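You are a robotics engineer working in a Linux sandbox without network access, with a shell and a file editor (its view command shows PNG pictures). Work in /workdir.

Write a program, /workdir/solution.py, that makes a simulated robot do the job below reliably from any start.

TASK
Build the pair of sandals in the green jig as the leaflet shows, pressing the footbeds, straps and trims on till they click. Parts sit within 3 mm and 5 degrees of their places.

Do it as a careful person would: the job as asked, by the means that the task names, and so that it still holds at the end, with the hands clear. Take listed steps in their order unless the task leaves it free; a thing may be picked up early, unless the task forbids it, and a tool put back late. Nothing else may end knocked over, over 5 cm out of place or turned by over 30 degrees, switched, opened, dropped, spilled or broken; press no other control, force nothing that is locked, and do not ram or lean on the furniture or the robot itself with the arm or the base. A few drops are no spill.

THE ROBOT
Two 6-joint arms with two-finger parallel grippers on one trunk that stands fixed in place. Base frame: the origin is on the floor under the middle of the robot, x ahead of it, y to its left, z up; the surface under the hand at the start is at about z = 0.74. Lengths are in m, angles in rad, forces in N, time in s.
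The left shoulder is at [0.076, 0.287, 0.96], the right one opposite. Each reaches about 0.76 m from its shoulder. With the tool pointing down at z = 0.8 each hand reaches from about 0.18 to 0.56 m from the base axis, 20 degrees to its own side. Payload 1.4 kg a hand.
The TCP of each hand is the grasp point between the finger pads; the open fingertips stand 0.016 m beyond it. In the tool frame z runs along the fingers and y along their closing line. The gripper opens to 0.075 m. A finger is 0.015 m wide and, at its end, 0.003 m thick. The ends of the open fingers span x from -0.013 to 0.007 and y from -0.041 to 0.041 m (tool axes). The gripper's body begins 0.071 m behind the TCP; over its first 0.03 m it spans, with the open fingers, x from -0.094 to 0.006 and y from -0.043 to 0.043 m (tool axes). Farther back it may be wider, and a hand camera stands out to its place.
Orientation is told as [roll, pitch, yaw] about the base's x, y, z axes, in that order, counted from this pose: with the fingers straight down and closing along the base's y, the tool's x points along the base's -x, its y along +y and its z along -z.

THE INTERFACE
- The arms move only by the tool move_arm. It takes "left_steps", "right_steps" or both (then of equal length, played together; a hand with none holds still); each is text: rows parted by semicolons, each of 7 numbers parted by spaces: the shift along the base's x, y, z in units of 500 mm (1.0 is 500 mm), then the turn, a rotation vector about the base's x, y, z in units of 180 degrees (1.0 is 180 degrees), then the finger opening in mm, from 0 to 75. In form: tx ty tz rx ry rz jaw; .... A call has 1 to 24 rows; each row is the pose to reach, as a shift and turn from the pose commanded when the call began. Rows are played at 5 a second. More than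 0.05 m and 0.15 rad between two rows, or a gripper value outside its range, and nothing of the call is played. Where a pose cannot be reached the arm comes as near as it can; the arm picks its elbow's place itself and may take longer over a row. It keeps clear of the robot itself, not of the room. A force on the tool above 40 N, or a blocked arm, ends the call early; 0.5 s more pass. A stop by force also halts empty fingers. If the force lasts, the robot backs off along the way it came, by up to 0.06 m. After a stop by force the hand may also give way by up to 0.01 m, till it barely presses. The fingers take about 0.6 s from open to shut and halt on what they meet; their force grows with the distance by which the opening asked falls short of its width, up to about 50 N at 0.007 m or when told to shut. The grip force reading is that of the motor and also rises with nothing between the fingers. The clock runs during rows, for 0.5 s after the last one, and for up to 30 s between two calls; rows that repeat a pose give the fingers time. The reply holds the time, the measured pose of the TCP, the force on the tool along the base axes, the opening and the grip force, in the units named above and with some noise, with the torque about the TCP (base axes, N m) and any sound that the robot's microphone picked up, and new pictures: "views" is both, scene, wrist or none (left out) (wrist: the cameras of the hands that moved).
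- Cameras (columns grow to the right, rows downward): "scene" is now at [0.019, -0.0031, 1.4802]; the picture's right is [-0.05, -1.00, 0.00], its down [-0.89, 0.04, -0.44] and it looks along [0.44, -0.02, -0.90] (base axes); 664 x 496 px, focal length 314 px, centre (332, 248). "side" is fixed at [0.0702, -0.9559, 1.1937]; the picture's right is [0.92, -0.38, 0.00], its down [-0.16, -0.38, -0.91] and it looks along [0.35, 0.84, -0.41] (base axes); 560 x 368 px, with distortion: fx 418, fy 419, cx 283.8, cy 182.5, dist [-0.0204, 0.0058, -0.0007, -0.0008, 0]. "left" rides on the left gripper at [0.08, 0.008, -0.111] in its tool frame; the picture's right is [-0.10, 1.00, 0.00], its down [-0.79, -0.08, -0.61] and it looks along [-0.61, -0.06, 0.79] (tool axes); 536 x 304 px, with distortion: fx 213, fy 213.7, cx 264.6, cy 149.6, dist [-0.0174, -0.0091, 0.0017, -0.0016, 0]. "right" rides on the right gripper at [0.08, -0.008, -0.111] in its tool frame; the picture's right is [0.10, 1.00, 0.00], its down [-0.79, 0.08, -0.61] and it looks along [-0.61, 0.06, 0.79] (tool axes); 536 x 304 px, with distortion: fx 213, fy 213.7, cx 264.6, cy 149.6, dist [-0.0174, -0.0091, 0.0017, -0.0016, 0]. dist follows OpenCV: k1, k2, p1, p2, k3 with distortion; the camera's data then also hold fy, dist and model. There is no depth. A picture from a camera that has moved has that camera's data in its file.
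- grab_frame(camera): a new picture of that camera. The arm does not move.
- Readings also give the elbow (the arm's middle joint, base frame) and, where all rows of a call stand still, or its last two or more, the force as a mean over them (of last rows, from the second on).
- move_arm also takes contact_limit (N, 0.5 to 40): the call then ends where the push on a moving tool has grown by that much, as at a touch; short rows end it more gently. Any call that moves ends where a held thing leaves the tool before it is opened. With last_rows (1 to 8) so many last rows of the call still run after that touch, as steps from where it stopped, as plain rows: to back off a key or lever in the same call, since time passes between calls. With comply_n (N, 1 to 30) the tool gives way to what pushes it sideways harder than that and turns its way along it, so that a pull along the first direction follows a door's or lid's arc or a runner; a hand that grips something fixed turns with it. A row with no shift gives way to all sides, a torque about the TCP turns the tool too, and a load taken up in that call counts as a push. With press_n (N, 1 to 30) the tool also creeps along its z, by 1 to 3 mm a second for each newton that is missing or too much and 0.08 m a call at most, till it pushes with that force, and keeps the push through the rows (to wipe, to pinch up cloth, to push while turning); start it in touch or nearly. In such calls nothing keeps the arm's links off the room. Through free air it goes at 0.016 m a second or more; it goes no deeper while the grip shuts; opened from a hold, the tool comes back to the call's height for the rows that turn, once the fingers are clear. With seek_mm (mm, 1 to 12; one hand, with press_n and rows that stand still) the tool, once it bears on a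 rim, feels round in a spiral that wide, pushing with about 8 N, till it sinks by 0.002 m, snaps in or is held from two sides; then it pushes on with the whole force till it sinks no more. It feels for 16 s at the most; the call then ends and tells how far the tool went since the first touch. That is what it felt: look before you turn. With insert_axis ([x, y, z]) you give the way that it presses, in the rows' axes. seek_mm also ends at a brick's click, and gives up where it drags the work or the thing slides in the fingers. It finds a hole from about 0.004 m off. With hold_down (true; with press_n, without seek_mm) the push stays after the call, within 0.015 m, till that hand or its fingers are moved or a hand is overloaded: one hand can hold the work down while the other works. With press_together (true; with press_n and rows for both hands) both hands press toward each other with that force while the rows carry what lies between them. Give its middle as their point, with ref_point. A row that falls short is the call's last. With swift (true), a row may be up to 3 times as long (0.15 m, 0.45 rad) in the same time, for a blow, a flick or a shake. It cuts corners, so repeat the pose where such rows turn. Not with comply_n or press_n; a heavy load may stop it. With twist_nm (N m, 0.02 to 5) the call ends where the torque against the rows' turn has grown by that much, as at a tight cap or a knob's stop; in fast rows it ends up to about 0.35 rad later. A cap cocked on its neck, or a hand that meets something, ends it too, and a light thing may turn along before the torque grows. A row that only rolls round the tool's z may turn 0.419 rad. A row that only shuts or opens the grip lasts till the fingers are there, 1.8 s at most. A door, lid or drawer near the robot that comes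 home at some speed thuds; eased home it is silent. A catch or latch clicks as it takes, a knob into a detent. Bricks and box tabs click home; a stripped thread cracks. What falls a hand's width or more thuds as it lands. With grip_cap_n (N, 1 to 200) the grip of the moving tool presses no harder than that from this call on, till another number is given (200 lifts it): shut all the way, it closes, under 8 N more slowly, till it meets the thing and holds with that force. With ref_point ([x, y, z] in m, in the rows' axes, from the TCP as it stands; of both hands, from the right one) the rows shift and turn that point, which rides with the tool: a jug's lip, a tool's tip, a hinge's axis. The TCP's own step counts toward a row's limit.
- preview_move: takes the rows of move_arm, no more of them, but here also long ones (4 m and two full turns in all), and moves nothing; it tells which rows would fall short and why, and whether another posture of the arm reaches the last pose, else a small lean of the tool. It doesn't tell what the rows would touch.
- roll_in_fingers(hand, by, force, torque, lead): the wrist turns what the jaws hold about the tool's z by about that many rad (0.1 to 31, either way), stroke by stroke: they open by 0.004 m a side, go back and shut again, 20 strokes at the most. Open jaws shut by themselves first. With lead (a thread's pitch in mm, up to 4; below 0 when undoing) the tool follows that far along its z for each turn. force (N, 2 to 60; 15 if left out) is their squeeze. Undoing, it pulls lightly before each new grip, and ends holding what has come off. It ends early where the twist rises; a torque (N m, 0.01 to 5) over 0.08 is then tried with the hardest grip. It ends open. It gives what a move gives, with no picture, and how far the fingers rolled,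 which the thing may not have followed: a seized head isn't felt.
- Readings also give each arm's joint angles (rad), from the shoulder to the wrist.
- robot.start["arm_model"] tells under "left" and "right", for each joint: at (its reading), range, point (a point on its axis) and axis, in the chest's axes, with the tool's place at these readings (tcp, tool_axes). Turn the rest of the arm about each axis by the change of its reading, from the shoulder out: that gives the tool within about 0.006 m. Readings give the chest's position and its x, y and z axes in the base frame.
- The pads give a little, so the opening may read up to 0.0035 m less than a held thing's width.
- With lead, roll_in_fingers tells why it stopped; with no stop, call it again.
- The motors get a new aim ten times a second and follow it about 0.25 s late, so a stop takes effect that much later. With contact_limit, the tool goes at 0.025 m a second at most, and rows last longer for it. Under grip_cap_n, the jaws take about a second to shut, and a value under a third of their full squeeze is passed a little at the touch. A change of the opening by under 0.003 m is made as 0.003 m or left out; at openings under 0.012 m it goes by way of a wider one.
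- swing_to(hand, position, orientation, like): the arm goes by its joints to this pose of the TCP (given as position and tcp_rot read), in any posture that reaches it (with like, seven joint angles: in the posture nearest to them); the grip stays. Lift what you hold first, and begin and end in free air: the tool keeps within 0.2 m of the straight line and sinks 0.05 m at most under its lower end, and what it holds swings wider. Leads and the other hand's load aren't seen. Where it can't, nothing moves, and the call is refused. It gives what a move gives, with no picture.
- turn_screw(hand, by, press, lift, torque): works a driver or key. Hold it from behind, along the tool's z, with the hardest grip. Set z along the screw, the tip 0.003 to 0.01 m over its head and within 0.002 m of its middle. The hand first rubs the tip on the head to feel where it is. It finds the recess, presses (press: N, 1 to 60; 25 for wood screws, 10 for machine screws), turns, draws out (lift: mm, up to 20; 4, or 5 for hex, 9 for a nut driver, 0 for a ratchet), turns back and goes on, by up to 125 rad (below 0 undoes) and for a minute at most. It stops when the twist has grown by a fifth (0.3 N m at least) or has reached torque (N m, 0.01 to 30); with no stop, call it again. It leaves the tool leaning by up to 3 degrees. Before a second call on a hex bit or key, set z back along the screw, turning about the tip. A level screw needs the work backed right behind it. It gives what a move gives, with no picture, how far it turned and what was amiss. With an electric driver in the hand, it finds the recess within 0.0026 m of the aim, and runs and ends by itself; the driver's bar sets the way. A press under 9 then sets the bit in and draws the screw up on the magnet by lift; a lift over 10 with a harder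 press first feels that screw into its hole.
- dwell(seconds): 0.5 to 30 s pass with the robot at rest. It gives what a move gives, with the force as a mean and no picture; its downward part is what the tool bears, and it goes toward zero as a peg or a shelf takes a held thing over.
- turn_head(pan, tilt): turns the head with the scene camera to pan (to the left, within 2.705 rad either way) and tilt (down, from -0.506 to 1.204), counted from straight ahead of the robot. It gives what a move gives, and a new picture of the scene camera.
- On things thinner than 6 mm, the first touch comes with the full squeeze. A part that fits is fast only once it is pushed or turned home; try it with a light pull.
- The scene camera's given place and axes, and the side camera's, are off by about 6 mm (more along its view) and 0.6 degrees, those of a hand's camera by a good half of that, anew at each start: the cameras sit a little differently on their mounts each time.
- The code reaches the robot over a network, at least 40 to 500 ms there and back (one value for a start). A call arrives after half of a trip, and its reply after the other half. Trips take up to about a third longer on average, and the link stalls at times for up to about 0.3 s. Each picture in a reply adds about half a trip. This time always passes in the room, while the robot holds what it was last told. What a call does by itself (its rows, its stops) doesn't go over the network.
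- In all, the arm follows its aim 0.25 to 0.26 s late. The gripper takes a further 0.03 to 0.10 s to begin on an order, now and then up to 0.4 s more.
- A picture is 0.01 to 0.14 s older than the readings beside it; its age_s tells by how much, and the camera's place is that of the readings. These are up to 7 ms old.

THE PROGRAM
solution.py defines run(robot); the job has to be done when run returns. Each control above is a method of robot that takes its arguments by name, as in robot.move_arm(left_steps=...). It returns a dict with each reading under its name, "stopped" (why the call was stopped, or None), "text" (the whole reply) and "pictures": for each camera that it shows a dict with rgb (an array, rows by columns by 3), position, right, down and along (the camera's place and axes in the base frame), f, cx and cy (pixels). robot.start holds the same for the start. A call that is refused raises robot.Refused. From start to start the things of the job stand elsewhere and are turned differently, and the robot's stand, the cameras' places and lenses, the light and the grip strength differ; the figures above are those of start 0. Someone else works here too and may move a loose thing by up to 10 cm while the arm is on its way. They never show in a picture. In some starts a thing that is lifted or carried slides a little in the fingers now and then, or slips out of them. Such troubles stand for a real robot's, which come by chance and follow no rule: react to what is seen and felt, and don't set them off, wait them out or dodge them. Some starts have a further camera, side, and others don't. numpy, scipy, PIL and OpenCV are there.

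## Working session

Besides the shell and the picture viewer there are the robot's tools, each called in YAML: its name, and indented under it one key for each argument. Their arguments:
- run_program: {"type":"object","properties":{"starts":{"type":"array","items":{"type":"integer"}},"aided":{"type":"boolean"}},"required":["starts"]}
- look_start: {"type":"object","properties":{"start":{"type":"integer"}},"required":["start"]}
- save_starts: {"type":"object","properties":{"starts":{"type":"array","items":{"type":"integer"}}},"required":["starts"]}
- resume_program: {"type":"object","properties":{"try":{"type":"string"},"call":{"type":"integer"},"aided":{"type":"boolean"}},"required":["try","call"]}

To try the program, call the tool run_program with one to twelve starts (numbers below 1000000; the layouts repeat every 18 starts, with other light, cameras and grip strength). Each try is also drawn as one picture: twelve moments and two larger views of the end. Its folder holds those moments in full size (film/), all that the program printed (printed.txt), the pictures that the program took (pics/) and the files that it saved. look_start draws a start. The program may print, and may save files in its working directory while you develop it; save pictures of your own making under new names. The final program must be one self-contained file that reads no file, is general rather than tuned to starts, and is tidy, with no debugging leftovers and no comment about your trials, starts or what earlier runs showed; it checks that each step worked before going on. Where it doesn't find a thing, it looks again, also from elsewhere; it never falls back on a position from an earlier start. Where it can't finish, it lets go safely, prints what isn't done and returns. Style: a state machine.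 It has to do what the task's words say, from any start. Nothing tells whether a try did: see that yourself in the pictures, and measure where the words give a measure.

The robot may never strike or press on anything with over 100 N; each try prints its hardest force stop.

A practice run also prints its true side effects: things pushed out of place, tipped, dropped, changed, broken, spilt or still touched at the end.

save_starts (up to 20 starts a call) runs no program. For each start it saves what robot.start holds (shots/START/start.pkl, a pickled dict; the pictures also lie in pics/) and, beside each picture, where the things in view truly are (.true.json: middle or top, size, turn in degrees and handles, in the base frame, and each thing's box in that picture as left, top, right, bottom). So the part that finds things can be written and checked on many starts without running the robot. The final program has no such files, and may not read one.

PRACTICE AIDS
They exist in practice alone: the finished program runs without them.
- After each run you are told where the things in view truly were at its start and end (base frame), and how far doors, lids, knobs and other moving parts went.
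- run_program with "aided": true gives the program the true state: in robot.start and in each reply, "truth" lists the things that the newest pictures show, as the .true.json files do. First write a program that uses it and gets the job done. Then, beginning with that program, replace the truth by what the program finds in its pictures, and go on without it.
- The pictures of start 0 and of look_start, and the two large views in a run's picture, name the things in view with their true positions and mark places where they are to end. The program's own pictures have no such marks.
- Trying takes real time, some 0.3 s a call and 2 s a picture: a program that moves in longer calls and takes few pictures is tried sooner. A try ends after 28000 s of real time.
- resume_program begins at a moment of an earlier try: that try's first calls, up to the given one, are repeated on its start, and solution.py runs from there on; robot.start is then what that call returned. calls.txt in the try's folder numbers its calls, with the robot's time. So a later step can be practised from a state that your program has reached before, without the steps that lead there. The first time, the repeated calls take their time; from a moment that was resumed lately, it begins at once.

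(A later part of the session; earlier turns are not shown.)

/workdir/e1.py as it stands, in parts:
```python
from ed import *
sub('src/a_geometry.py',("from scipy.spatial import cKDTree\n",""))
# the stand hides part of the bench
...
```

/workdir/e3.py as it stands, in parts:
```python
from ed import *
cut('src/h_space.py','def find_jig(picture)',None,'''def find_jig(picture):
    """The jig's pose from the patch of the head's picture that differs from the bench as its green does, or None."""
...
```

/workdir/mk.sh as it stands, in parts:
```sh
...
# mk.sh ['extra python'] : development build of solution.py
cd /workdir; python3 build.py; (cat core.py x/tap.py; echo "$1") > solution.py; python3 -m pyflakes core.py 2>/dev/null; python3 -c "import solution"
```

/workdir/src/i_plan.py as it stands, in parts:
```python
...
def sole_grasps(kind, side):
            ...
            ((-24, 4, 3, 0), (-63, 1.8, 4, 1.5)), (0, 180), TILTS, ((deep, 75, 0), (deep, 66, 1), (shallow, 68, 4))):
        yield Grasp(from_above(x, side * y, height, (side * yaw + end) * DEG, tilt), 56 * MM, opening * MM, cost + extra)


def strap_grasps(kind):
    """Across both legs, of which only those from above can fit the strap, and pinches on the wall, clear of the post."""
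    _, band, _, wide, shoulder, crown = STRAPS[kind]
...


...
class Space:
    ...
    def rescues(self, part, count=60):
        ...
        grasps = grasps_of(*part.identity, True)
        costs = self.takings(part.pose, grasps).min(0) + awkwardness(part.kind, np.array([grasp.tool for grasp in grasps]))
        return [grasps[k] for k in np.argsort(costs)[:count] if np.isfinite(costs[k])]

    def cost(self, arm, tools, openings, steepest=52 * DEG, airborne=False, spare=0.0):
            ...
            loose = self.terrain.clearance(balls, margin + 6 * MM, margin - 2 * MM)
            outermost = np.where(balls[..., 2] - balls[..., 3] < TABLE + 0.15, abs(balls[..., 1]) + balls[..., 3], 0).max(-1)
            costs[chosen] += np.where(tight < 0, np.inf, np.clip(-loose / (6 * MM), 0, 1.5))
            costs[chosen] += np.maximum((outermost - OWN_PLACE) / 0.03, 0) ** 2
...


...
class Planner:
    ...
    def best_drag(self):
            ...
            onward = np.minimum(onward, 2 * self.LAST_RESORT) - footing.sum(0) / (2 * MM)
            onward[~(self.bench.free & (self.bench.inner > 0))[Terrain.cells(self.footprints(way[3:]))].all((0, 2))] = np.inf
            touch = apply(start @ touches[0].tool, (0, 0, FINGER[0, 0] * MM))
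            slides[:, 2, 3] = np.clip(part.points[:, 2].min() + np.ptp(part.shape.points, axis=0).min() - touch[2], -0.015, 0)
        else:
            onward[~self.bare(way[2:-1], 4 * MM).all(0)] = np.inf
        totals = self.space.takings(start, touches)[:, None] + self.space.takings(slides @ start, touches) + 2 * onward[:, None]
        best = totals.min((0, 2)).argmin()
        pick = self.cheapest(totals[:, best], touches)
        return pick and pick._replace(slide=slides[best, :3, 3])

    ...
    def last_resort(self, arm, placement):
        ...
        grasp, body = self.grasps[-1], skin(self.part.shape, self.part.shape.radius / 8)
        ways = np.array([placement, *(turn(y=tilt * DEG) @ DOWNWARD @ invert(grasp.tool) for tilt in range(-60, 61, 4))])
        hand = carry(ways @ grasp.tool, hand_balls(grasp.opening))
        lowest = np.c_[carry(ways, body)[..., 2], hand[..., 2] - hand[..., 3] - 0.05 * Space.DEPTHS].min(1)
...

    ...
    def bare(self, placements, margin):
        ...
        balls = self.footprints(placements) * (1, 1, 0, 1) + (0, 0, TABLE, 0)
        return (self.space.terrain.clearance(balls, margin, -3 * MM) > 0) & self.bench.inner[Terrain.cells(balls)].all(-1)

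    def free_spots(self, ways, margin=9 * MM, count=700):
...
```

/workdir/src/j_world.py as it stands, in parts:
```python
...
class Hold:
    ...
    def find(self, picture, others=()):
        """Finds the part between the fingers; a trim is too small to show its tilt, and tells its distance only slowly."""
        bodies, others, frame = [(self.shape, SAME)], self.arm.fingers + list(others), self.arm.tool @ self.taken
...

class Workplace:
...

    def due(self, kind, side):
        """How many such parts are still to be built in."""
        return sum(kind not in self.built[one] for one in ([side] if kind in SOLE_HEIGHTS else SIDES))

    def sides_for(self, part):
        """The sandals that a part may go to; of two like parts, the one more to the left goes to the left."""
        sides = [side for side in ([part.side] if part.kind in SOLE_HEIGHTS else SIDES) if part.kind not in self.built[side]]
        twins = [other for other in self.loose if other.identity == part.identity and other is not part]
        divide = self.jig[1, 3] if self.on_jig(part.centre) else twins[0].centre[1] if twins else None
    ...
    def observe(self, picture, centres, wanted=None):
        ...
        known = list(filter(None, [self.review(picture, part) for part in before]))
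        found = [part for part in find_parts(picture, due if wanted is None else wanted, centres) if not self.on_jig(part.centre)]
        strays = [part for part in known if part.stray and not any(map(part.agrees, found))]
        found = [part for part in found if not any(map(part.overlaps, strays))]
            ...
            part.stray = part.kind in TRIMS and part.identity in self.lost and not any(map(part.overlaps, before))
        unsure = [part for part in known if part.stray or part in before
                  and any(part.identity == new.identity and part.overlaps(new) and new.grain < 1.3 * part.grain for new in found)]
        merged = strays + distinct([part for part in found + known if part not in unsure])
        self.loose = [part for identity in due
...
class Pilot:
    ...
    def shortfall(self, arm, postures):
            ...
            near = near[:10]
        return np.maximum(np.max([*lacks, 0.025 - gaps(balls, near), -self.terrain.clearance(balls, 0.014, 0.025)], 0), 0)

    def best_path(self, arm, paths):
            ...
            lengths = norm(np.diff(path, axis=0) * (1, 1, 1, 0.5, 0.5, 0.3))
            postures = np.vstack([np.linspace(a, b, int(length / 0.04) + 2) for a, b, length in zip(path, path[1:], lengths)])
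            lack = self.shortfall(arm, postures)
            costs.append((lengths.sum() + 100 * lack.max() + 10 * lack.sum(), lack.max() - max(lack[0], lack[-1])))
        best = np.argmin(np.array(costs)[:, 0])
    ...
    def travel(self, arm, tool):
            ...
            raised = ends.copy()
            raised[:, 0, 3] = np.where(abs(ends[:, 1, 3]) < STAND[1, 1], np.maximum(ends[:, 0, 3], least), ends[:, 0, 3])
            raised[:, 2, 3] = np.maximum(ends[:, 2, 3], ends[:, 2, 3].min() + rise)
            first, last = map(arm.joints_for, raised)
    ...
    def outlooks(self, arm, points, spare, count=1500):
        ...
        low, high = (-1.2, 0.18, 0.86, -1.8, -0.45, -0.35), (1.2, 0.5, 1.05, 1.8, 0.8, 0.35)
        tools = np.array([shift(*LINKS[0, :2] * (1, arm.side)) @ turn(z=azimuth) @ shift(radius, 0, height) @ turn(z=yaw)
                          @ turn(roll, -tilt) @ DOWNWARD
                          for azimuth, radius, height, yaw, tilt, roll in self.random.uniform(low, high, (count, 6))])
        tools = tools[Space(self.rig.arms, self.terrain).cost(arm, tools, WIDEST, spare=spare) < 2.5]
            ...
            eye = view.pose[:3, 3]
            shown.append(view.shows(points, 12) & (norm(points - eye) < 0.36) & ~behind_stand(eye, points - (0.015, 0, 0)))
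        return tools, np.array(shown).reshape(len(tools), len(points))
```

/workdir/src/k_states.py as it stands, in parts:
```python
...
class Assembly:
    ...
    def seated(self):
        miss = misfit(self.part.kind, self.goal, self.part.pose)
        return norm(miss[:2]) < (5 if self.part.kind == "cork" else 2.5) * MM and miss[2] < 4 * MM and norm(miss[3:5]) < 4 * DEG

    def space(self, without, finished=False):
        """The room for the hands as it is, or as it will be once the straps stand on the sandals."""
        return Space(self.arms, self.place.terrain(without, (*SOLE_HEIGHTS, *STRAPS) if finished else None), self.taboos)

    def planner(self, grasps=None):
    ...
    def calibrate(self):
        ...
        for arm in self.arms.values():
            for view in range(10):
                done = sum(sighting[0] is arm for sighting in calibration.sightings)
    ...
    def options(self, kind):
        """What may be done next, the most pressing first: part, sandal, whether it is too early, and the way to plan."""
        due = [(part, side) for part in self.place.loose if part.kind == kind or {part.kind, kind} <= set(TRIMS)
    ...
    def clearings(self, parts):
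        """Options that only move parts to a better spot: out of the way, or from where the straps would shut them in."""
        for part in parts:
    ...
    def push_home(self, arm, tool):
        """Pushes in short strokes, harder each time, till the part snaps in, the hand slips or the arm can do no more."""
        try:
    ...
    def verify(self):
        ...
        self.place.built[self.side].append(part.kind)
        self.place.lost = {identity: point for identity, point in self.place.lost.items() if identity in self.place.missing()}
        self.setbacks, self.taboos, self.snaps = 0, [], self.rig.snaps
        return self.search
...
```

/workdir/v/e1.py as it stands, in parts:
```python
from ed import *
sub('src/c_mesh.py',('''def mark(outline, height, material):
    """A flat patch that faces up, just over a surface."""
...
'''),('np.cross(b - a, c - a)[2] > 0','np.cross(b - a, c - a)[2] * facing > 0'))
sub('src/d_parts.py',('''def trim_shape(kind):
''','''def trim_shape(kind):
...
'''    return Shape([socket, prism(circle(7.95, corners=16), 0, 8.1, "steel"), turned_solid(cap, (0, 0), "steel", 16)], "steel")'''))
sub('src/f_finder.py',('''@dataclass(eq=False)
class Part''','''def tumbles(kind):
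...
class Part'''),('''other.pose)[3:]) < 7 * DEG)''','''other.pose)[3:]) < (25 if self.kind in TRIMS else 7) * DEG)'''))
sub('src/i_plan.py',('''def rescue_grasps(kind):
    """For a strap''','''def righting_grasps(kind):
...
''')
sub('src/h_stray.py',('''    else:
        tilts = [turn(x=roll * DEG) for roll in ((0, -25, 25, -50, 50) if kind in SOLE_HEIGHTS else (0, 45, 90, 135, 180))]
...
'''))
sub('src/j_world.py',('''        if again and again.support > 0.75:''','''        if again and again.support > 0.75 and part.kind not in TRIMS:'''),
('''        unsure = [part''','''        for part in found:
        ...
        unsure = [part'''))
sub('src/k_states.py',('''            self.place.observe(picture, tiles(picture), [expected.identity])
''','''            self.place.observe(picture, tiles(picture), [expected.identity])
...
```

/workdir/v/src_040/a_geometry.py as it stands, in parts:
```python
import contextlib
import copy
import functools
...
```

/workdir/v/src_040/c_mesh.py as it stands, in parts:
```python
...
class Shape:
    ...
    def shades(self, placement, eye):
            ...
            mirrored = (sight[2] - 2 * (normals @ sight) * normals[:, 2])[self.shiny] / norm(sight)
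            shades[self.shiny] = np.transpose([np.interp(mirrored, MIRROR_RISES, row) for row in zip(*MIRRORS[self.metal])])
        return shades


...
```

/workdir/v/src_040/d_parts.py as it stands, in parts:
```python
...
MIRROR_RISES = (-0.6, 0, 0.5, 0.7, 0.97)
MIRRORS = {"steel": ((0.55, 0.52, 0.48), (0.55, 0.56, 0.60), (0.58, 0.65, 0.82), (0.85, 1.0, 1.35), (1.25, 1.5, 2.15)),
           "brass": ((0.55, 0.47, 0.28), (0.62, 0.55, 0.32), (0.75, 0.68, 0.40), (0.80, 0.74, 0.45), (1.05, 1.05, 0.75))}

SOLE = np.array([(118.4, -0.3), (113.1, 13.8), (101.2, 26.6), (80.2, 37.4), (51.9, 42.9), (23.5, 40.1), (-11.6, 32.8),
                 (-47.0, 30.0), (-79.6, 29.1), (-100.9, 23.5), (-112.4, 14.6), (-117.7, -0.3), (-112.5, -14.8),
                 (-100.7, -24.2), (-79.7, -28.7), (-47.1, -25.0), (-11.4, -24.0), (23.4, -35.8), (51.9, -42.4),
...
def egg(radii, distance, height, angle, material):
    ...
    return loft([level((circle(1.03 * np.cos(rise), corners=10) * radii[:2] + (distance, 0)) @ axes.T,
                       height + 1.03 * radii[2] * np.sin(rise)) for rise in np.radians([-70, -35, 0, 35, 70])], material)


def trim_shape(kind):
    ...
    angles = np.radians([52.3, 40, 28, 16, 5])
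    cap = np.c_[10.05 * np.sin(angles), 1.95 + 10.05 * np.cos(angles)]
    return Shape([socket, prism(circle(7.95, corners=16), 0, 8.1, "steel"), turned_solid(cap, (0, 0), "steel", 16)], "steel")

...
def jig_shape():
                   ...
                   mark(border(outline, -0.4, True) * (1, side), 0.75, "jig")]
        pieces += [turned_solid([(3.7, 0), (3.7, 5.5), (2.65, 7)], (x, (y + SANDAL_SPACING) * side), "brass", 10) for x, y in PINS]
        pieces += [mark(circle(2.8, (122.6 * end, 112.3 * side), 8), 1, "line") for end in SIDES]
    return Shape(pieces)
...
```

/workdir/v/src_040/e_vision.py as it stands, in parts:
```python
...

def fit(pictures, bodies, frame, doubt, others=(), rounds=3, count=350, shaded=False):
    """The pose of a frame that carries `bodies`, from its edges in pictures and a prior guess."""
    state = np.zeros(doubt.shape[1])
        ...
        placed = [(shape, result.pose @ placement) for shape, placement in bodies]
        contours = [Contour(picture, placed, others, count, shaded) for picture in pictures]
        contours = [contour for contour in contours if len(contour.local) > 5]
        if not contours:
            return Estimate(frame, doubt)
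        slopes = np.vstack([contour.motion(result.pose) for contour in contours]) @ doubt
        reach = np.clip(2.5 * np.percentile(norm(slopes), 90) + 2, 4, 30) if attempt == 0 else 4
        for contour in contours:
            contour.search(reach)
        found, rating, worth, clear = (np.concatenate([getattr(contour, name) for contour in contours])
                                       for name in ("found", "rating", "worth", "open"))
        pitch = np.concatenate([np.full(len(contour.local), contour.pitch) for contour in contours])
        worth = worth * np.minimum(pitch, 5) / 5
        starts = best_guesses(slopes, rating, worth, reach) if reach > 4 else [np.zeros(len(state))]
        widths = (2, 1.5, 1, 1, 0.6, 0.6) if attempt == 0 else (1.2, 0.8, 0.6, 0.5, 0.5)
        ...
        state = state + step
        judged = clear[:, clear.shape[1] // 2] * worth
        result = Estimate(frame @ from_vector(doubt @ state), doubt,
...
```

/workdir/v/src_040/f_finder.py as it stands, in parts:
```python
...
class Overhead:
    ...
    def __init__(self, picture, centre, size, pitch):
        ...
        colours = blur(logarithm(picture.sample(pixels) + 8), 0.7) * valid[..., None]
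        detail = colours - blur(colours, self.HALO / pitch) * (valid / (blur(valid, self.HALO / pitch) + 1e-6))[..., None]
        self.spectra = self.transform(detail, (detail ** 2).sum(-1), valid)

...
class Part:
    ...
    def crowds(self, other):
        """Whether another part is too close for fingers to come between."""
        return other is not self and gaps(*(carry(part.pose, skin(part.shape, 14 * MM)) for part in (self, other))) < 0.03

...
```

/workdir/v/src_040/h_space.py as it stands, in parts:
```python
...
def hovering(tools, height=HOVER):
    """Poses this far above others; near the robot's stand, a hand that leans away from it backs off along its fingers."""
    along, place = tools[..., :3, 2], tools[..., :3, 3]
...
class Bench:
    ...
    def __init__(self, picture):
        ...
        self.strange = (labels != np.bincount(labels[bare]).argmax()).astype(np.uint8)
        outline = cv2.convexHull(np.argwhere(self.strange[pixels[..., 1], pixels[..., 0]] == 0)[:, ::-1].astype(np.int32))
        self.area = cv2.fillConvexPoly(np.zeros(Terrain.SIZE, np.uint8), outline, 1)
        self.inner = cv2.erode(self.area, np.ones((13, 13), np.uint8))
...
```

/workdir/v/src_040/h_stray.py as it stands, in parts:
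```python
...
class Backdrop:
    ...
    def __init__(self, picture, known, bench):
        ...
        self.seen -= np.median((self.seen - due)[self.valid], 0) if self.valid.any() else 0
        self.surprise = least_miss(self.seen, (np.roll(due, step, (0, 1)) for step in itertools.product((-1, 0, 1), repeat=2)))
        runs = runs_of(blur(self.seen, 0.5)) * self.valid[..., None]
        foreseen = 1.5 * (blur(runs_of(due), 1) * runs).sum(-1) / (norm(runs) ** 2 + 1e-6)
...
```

```bash
cd /workdir && python3 - <<'EOF'
from ed import *
import re,glob
for f in glob.glob('/workdir/src/*.py'):
    s=open(f).read()
    s=re.sub(r'\bfit\(\[((?:self\.rig\.look\([a-z.]+\))|[a-z.]+)\]',r'fit(\1',s)
    open(f,'w').write(s)
sub('src/a_geometry.py',('import contextlib\n','''"""Builds the pair of sandals in the green jig.

The parts are found by fitting their shapes to the cameras' pictures, and the jig serves to learn the arms' errors.
The state machine (Assembly, at the end) takes the leaflet's steps in order, and checks each one before it goes on.
"""
import contextlib
'''))
sub('src/c_mesh.py',('''            shades[self.shiny] = np.transpose([np.interp(mirrored, MIRROR_RISES, row) for row in zip(*MIRRORS[self.metal])])
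''','''            shades[self.shiny] = np.transpose([np.interp(mirrored, MIRROR_RISES, row)
                                               for row in zip(*MIRRORS[self.metal])])
'''))
cut('src/d_parts.py','MIRRORS = {','\nSOLE = ','''MIRRORS = {
    "steel": ((0.55, 0.52, 0.48), (0.55, 0.56, 0.60), (0.58, 0.65, 0.82), (0.85, 1.00, 1.35), (1.25, 1.50, 2.15)),
    "brass": ((0.55, 0.47, 0.28), (0.62, 0.55, 0.32), (0.75, 0.68, 0.40), (0.80, 0.74, 0.45), (1.05, 1.05, 0.75)),
}
''')
sub('src/d_parts.py',
('''                       height + 1.03 * radii[2] * np.sin(rise)) for rise in np.radians([-70, -35, 0, 35, 70])], material)''',
'''                       height + 1.03 * radii[2] * np.sin(rise))
                 for rise in np.radians([-70, -35, 0, 35, 70])], material)'''),
('''    cap = np.c_[10.05 * np.sin(angles), 1.95 + 10.05 * np.cos(angles)]
    return Shape([socket, prism(circle(7.95, corners=16), 0, 8.1, "steel"), turned_solid(cap, (0, 0), "steel", 16)], "steel")''',
'''    cap = turned_solid(np.c_[10.05 * np.sin(angles), 1.95 + 10.05 * np.cos(angles)], (0, 0), "steel", 16)
    return Shape([socket, prism(circle(7.95, corners=16), 0, 8.1, "steel"), cap], "steel")'''),
('''"brass", 10) for x, y in PINS]''','''"brass", 10)
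                   for x, y in PINS]'''))
sub('src/e_vision.py',
('def fit(pictures,','def fit(picture,'),
('from its edges in pictures and','from its edges in a picture and'),
('''        contours = [Contour(picture, placed, others, count, shaded) for picture in pictures]
        contours = [contour for contour in contours if len(contour.local) > 5]
        if not contours:
            return Estimate(frame, doubt)
        slopes = np.vstack([contour.motion(result.pose) for contour in contours]) @ doubt
''','''        contour = Contour(picture, placed, others, count, shaded)
        if len(contour.local) <= 5:
            return Estimate(frame, doubt)
        slopes = contour.motion(result.pose) @ doubt
'''),
('''        for contour in contours:
            contour.search(reach)
        found, rating, worth, clear = (np.concatenate([getattr(contour, name) for contour in contours])
                                       for name in ("found", "rating", "worth", "open"))
        pitch = np.concatenate([np.full(len(contour.local), contour.pitch) for contour in contours])
        worth = worth * np.minimum(pitch, 5) / 5
''','''        contour.search(reach)
        found, rating, worth = contour.found, contour.rating, contour.worth * min(contour.pitch, 5) / 5
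'''),
('judged = clear[:, clear.shape[1] // 2] * worth','judged = contour.open[:, len(contour.places) // 2] * worth'))
sub('src/f_finder.py',
('''        detail = colours - blur(colours, self.HALO / pitch) * (valid / (blur(valid, self.HALO / pitch) + 1e-6))[..., None]
''','''        weights = valid / (blur(valid, self.HALO / pitch) + 1e-6)
        detail = colours - blur(colours, self.HALO / pitch) * weights[..., None]
'''),
('''        return other is not self and gaps(''','''        return gaps('''))
sub('src/h_space.py',
('''"""Poses this far above others; near the robot's stand, a hand that leans away from it backs off along its fingers."""''',
'''"""Poses this far above others; a hand that leans away from the robot's stand backs off along its fingers."""'''),
('''        outline = cv2.convexHull(np.argwhere(self.strange[pixels[..., 1], pixels[..., 0]] == 0)[:, ::-1].astype(np.int32))
''','''        cells = np.argwhere(self.strange[pixels[..., 1], pixels[..., 0]] == 0)
        outline = cv2.convexHull(cells[:, ::-1].astype(np.int32))
'''))
sub('src/h_stray.py',
('''        self.surprise = least_miss(self.seen, (np.roll(due, step, (0, 1)) for step in itertools.product((-1, 0, 1), repeat=2)))
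''','''        steps = itertools.product((-1, 0, 1), repeat=2)
        self.surprise = least_miss(self.seen, (np.roll(due, step, (0, 1)) for step in steps))
'''),
('''                found.append(Part(*identity, shift(*np.subtract(place[::-1], reach) * Terrain.PITCH * scale) @ placement, best))
        count, units = 24 if identity[0] in TRIMS else 8, np.repeat((1, shape.radius), 3) / min(0.018, 0.45 * shape.radius)
''','''                way = np.subtract(place[::-1], reach) * Terrain.PITCH * scale
                found.append(Part(*identity, shift(*way) @ placement, best))
        count = 24 if identity[0] in TRIMS else 8
        units = np.repeat((1, shape.radius), 3) / min(0.018, 0.45 * shape.radius)
'''),
('''        balls, novelty, leeway = carry(part.pose, skin(part.shape, 4 * MM)), self.novelty(part), 4 * MM + 3 * part.grain
        part.score = found.support * novelty * self.shown(part) ** 0.5
''','''        balls, play = carry(part.pose, skin(part.shape, 4 * MM)), 4 * MM + 3 * part.grain
        part.score = found.support * self.novelty(part) * self.shown(part) ** 0.5
'''),('afloat) < leeway and','afloat) < play and'))
cut('src/h_stray.py','        pts = Terrain.cells(flatten','        part.score += 0.1','')
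sub('src/i_plan.py',
('''        yield Grasp(from_above(x, side * y, height, (side * yaw + end) * DEG, tilt), 56 * MM, opening * MM, cost + extra)
''','''        tool = from_above(x, side * y, height, (side * yaw + end) * DEG, tilt)
        yield Grasp(tool, 56 * MM, opening * MM, cost + extra)
'''),
('"""Across both legs, of which only those from above can fit the strap, and pinches on the wall, clear of the post."""',
 '"""Grasps across both legs, and pinches on the wall; only the former, from above, can fit the strap."""'),
('''        costs = self.takings(part.pose, grasps).min(0) + awkwardness(part.kind, np.array([grasp.tool for grasp in grasps]))
''','''        tools = np.array([grasp.tool for grasp in grasps])
        costs = self.takings(part.pose, grasps).min(0) + awkwardness(part.kind, tools)
'''),
('''            outermost = np.where(balls[..., 2] - balls[..., 3] < TABLE + 0.15, abs(balls[..., 1]) + balls[..., 3], 0).max(-1)
''','''            _, y, z, radii = np.moveaxis(balls, -1, 0)
            outermost = np.where(z - radii < TABLE + 0.15, abs(y) + radii, 0).max(-1)
'''),
('''            onward[~(self.bench.free & (self.bench.inner > 0))[Terrain.cells(self.footprints(way[3:]))].all((0, 2))] = np.inf
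''','''            safe = (self.bench.free & (self.bench.inner > 0))[Terrain.cells(self.footprints(way[3:]))]
            onward[~safe.all((0, 2))] = np.inf
'''),
('''            slides[:, 2, 3] = np.clip(part.points[:, 2].min() + np.ptp(part.shape.points, axis=0).min() - touch[2], -0.015, 0)
''','''            flat = part.points[:, 2].min() + np.ptp(part.shape.points, axis=0).min()
            slides[:, 2, 3] = np.clip(flat - touch[2], -0.015, 0)
'''),
('''        totals = self.space.takings(start, touches)[:, None] + self.space.takings(slides @ start, touches) + 2 * onward[:, None]
''','''        totals = self.space.takings(start, touches)[:, None] + self.space.takings(slides @ start, touches)
        totals += 2 * onward[:, None]
'''),
('''        ways = np.array([placement, *(turn(y=tilt * DEG) @ DOWNWARD @ invert(grasp.tool) for tilt in range(-60, 61, 4))])
''','''        tilted = [turn(y=tilt * DEG) @ DOWNWARD @ invert(grasp.tool) for tilt in range(-60, 61, 4)]
        ways = np.array([placement, *tilted])
'''),
('''        return (self.space.terrain.clearance(balls, margin, -3 * MM) > 0) & self.bench.inner[Terrain.cells(balls)].all(-1)
''','''        within = self.bench.inner[Terrain.cells(balls)].all(-1)
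        return within & (self.space.terrain.clearance(balls, margin, -3 * MM) > 0)
'''))
sub('src/j_world.py',
('"""Finds the part between the fingers; a trim is too small to show its tilt, and tells its distance only slowly."""',
 '"""Finds the part between the fingers; a trim is too small to show its tilt, and hardly tells its distance."""'),
('''        return sum(kind not in self.built[one] for one in ([side] if kind in SOLE_HEIGHTS else SIDES))
''','''        return len(self.lacking(kind, side))
'''),
('''    def due(self, kind, side):''','''    def lacking(self, kind, side):
        """The sandals that still need such a part."""
        return [one for one in ([side] if kind in SOLE_HEIGHTS else SIDES) if kind not in self.built[one]]

    def due(self, kind, side):'''),
('''        sides = [side for side in ([part.side] if part.kind in SOLE_HEIGHTS else SIDES) if part.kind not in self.built[side]]
''','''        sides = self.lacking(*part.identity)
'''),
('''        found = [part for part in find_parts(picture, due if wanted is None else wanted, centres) if not self.on_jig(part.centre)]
''','''        found = find_parts(picture, due if wanted is None else wanted, centres)
        found = [part for part in found if not self.on_jig(part.centre)]
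'''),
('''        unsure = [part for part in known if part.stray or part in before
                  and any(part.identity == new.identity and part.overlaps(new) and new.grain < 1.3 * part.grain for new in found)]
''','''        unsure = [part for part in known if part.stray or part in before and any(
            part.identity == new.identity and part.overlaps(new) and new.grain < 1.3 * part.grain for new in found)]
'''),
('''        found = fit(picture, self.sandal(side), self.jig @ self.outsoles[side], spread((1.2, 0.6, 0.01), (0.01, 0.01, 0.4)),
''','''        play = spread((1.2, 0.6, 0.01), (0.01, 0.01, 0.4))
        found = fit(picture, self.sandal(side), self.jig @ self.outsoles[side], play,
'''),
('''        return np.maximum(np.max([*lacks, 0.025 - gaps(balls, near), -self.terrain.clearance(balls, 0.014, 0.025)], 0), 0)
''','''        lacks += [0.025 - gaps(balls, near), -self.terrain.clearance(balls, 0.014, 0.025)]
        return np.max(lacks, 0, initial=0)
'''),
('''            postures = np.vstack([np.linspace(a, b, int(length / 0.04) + 2) for a, b, length in zip(path, path[1:], lengths)])
            lack = self.shortfall(arm, postures)
''','''            postures = [np.linspace(a, b, int(length / 0.04) + 2) for a, b, length in zip(path, path[1:], lengths)]
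            lack = self.shortfall(arm, np.vstack(postures))
'''),
('''            raised[:, 0, 3] = np.where(abs(ends[:, 1, 3]) < STAND[1, 1], np.maximum(ends[:, 0, 3], least), ends[:, 0, 3])
''','''            raised[:, 0, 3] = np.maximum(ends[:, 0, 3], np.where(abs(ends[:, 1, 3]) < STAND[1, 1], least, -np.inf))
'''),
('''        tools = np.array([shift(*LINKS[0, :2] * (1, arm.side)) @ turn(z=azimuth) @ shift(radius, 0, height) @ turn(z=yaw)
                          @ turn(roll, -tilt) @ DOWNWARD
''','''        tools = np.array([shift(*LINKS[0, :2] * (1, arm.side)) @ turn(z=azimuth) @ shift(radius, 0, height)
                          @ turn(z=yaw) @ turn(roll, -tilt) @ DOWNWARD
'''),
('''            shown.append(view.shows(points, 12) & (norm(points - eye) < 0.36) & ~behind_stand(eye, points - (0.015, 0, 0)))
''','''            hidden = behind_stand(eye, points - (0.015, 0, 0))
            shown.append(view.shows(points, 12) & (norm(points - eye) < 0.36) & ~hidden)
'''))
sub('src/k_states.py',
('''        return norm(miss[:2]) < (5 if self.part.kind == "cork" else 2.5) * MM and miss[2] < 4 * MM and norm(miss[3:5]) < 4 * DEG
''','''        play = (5 if self.part.kind == "cork" else 2.5) * MM
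        return norm(miss[:2]) < play and miss[2] < 4 * MM and norm(miss[3:5]) < 4 * DEG
'''),
('''        return Space(self.arms, self.place.terrain(without, (*SOLE_HEIGHTS, *STRAPS) if finished else None), self.taboos)
''','''        kinds = (*SOLE_HEIGHTS, *STRAPS) if finished else None
        return Space(self.arms, self.place.terrain(without, kinds), self.taboos)
'''),
('for view in range(10)','for _ in range(10)'),
('"""What may be done next, the most pressing first: part, sandal, whether it is too early, and the way to plan."""',
 '"""What may be done next, the most pressing first: part, sandal, whether it is too early, and how to plan."""'),
('"""Options that only move parts to a better spot: out of the way, or from where the straps would shut them in."""',
 '"""Options that only move parts: out of the way, or from where the straps would shut them in."""'),
('''        found = fit(self.rig.look(self.arm), [(self.part.shape, SAME)], placement, upright_spread(placement, shifts, turns),
''','''        doubt = upright_spread(placement, shifts, turns)
        found = fit(self.rig.look(self.arm), [(self.part.shape, SAME)], placement, doubt,
'''),
('"""Pushes in short strokes, harder each time, till the part snaps in, the hand slips or the arm can do no more."""',
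 '"""Pushes in short strokes, harder each time, till the part snaps in, the hand slips or the arm gives up."""'),
('''        self.place.lost = {identity: point for identity, point in self.place.lost.items() if identity in self.place.missing()}
''','''        missing = self.place.missing()
        self.place.lost = {identity: point for identity, point in self.place.lost.items() if identity in missing}
'''))
sub('x/tap.py',
("""'%s tilt %.0f sc %.2f sup %.2f %s'%(r.centre*1000,np.degrees(np.arccos(np.clip(r.pose[2,2],-1,1))),r.score,r.support,{k:round(float(v),2) for k,v in r.info.items()})""",
"""'%s tilt %.0f sc %.2f sup %.2f'%(r.centre*1000,np.degrees(np.arccos(np.clip(r.pose[2,2],-1,1))),r.score,r.support)"""),
('pictures[0],bodies','pictures,bodies'))
EOF
./mk.sh; awk 'length>120 {print FILENAME":"FNR": "$0}' src/*.py; grep -n "fit(\[" src/*.py; cd x; sed -i "s#open('/tmp/t.txt','w')#open('/tmp/t_'+folder,'w')#" u6.py; export OMP_NUM_THREADS=1; (timeout 560 python3 u6.py 040_start177 > /tmp/a.txt 2>&1 &  timeout 560 python3 u6.py 040_start183 > /tmp/b.txt 2>&1; wait); tail -n 12 /tmp/a.txt /tmp/b.txt; grep -h landed /tmp/t_*
```

```text
==> /tmp/a.txt <==
328 rest cpu 0.5 changed [('toe', array([ 481., -360.,  761.]))] 10 11
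369 rest cpu 0.5 changed [('instep', array([ 462., -196.,  769.]))] 9 10
replay diverges at 482: move_arm, was grab_frame

==> /tmp/b.txt <==
Setback: the instep is not where it was seen
472 rest cpu 0.3 changed [('ankle', array([ 481., -360.,  778.]))] 6 7
Both sandals are built.
 325  596s     landed toe 1.5
 366  655s     landed instep -0.6
 469  815s     landed ankle 0.7
```

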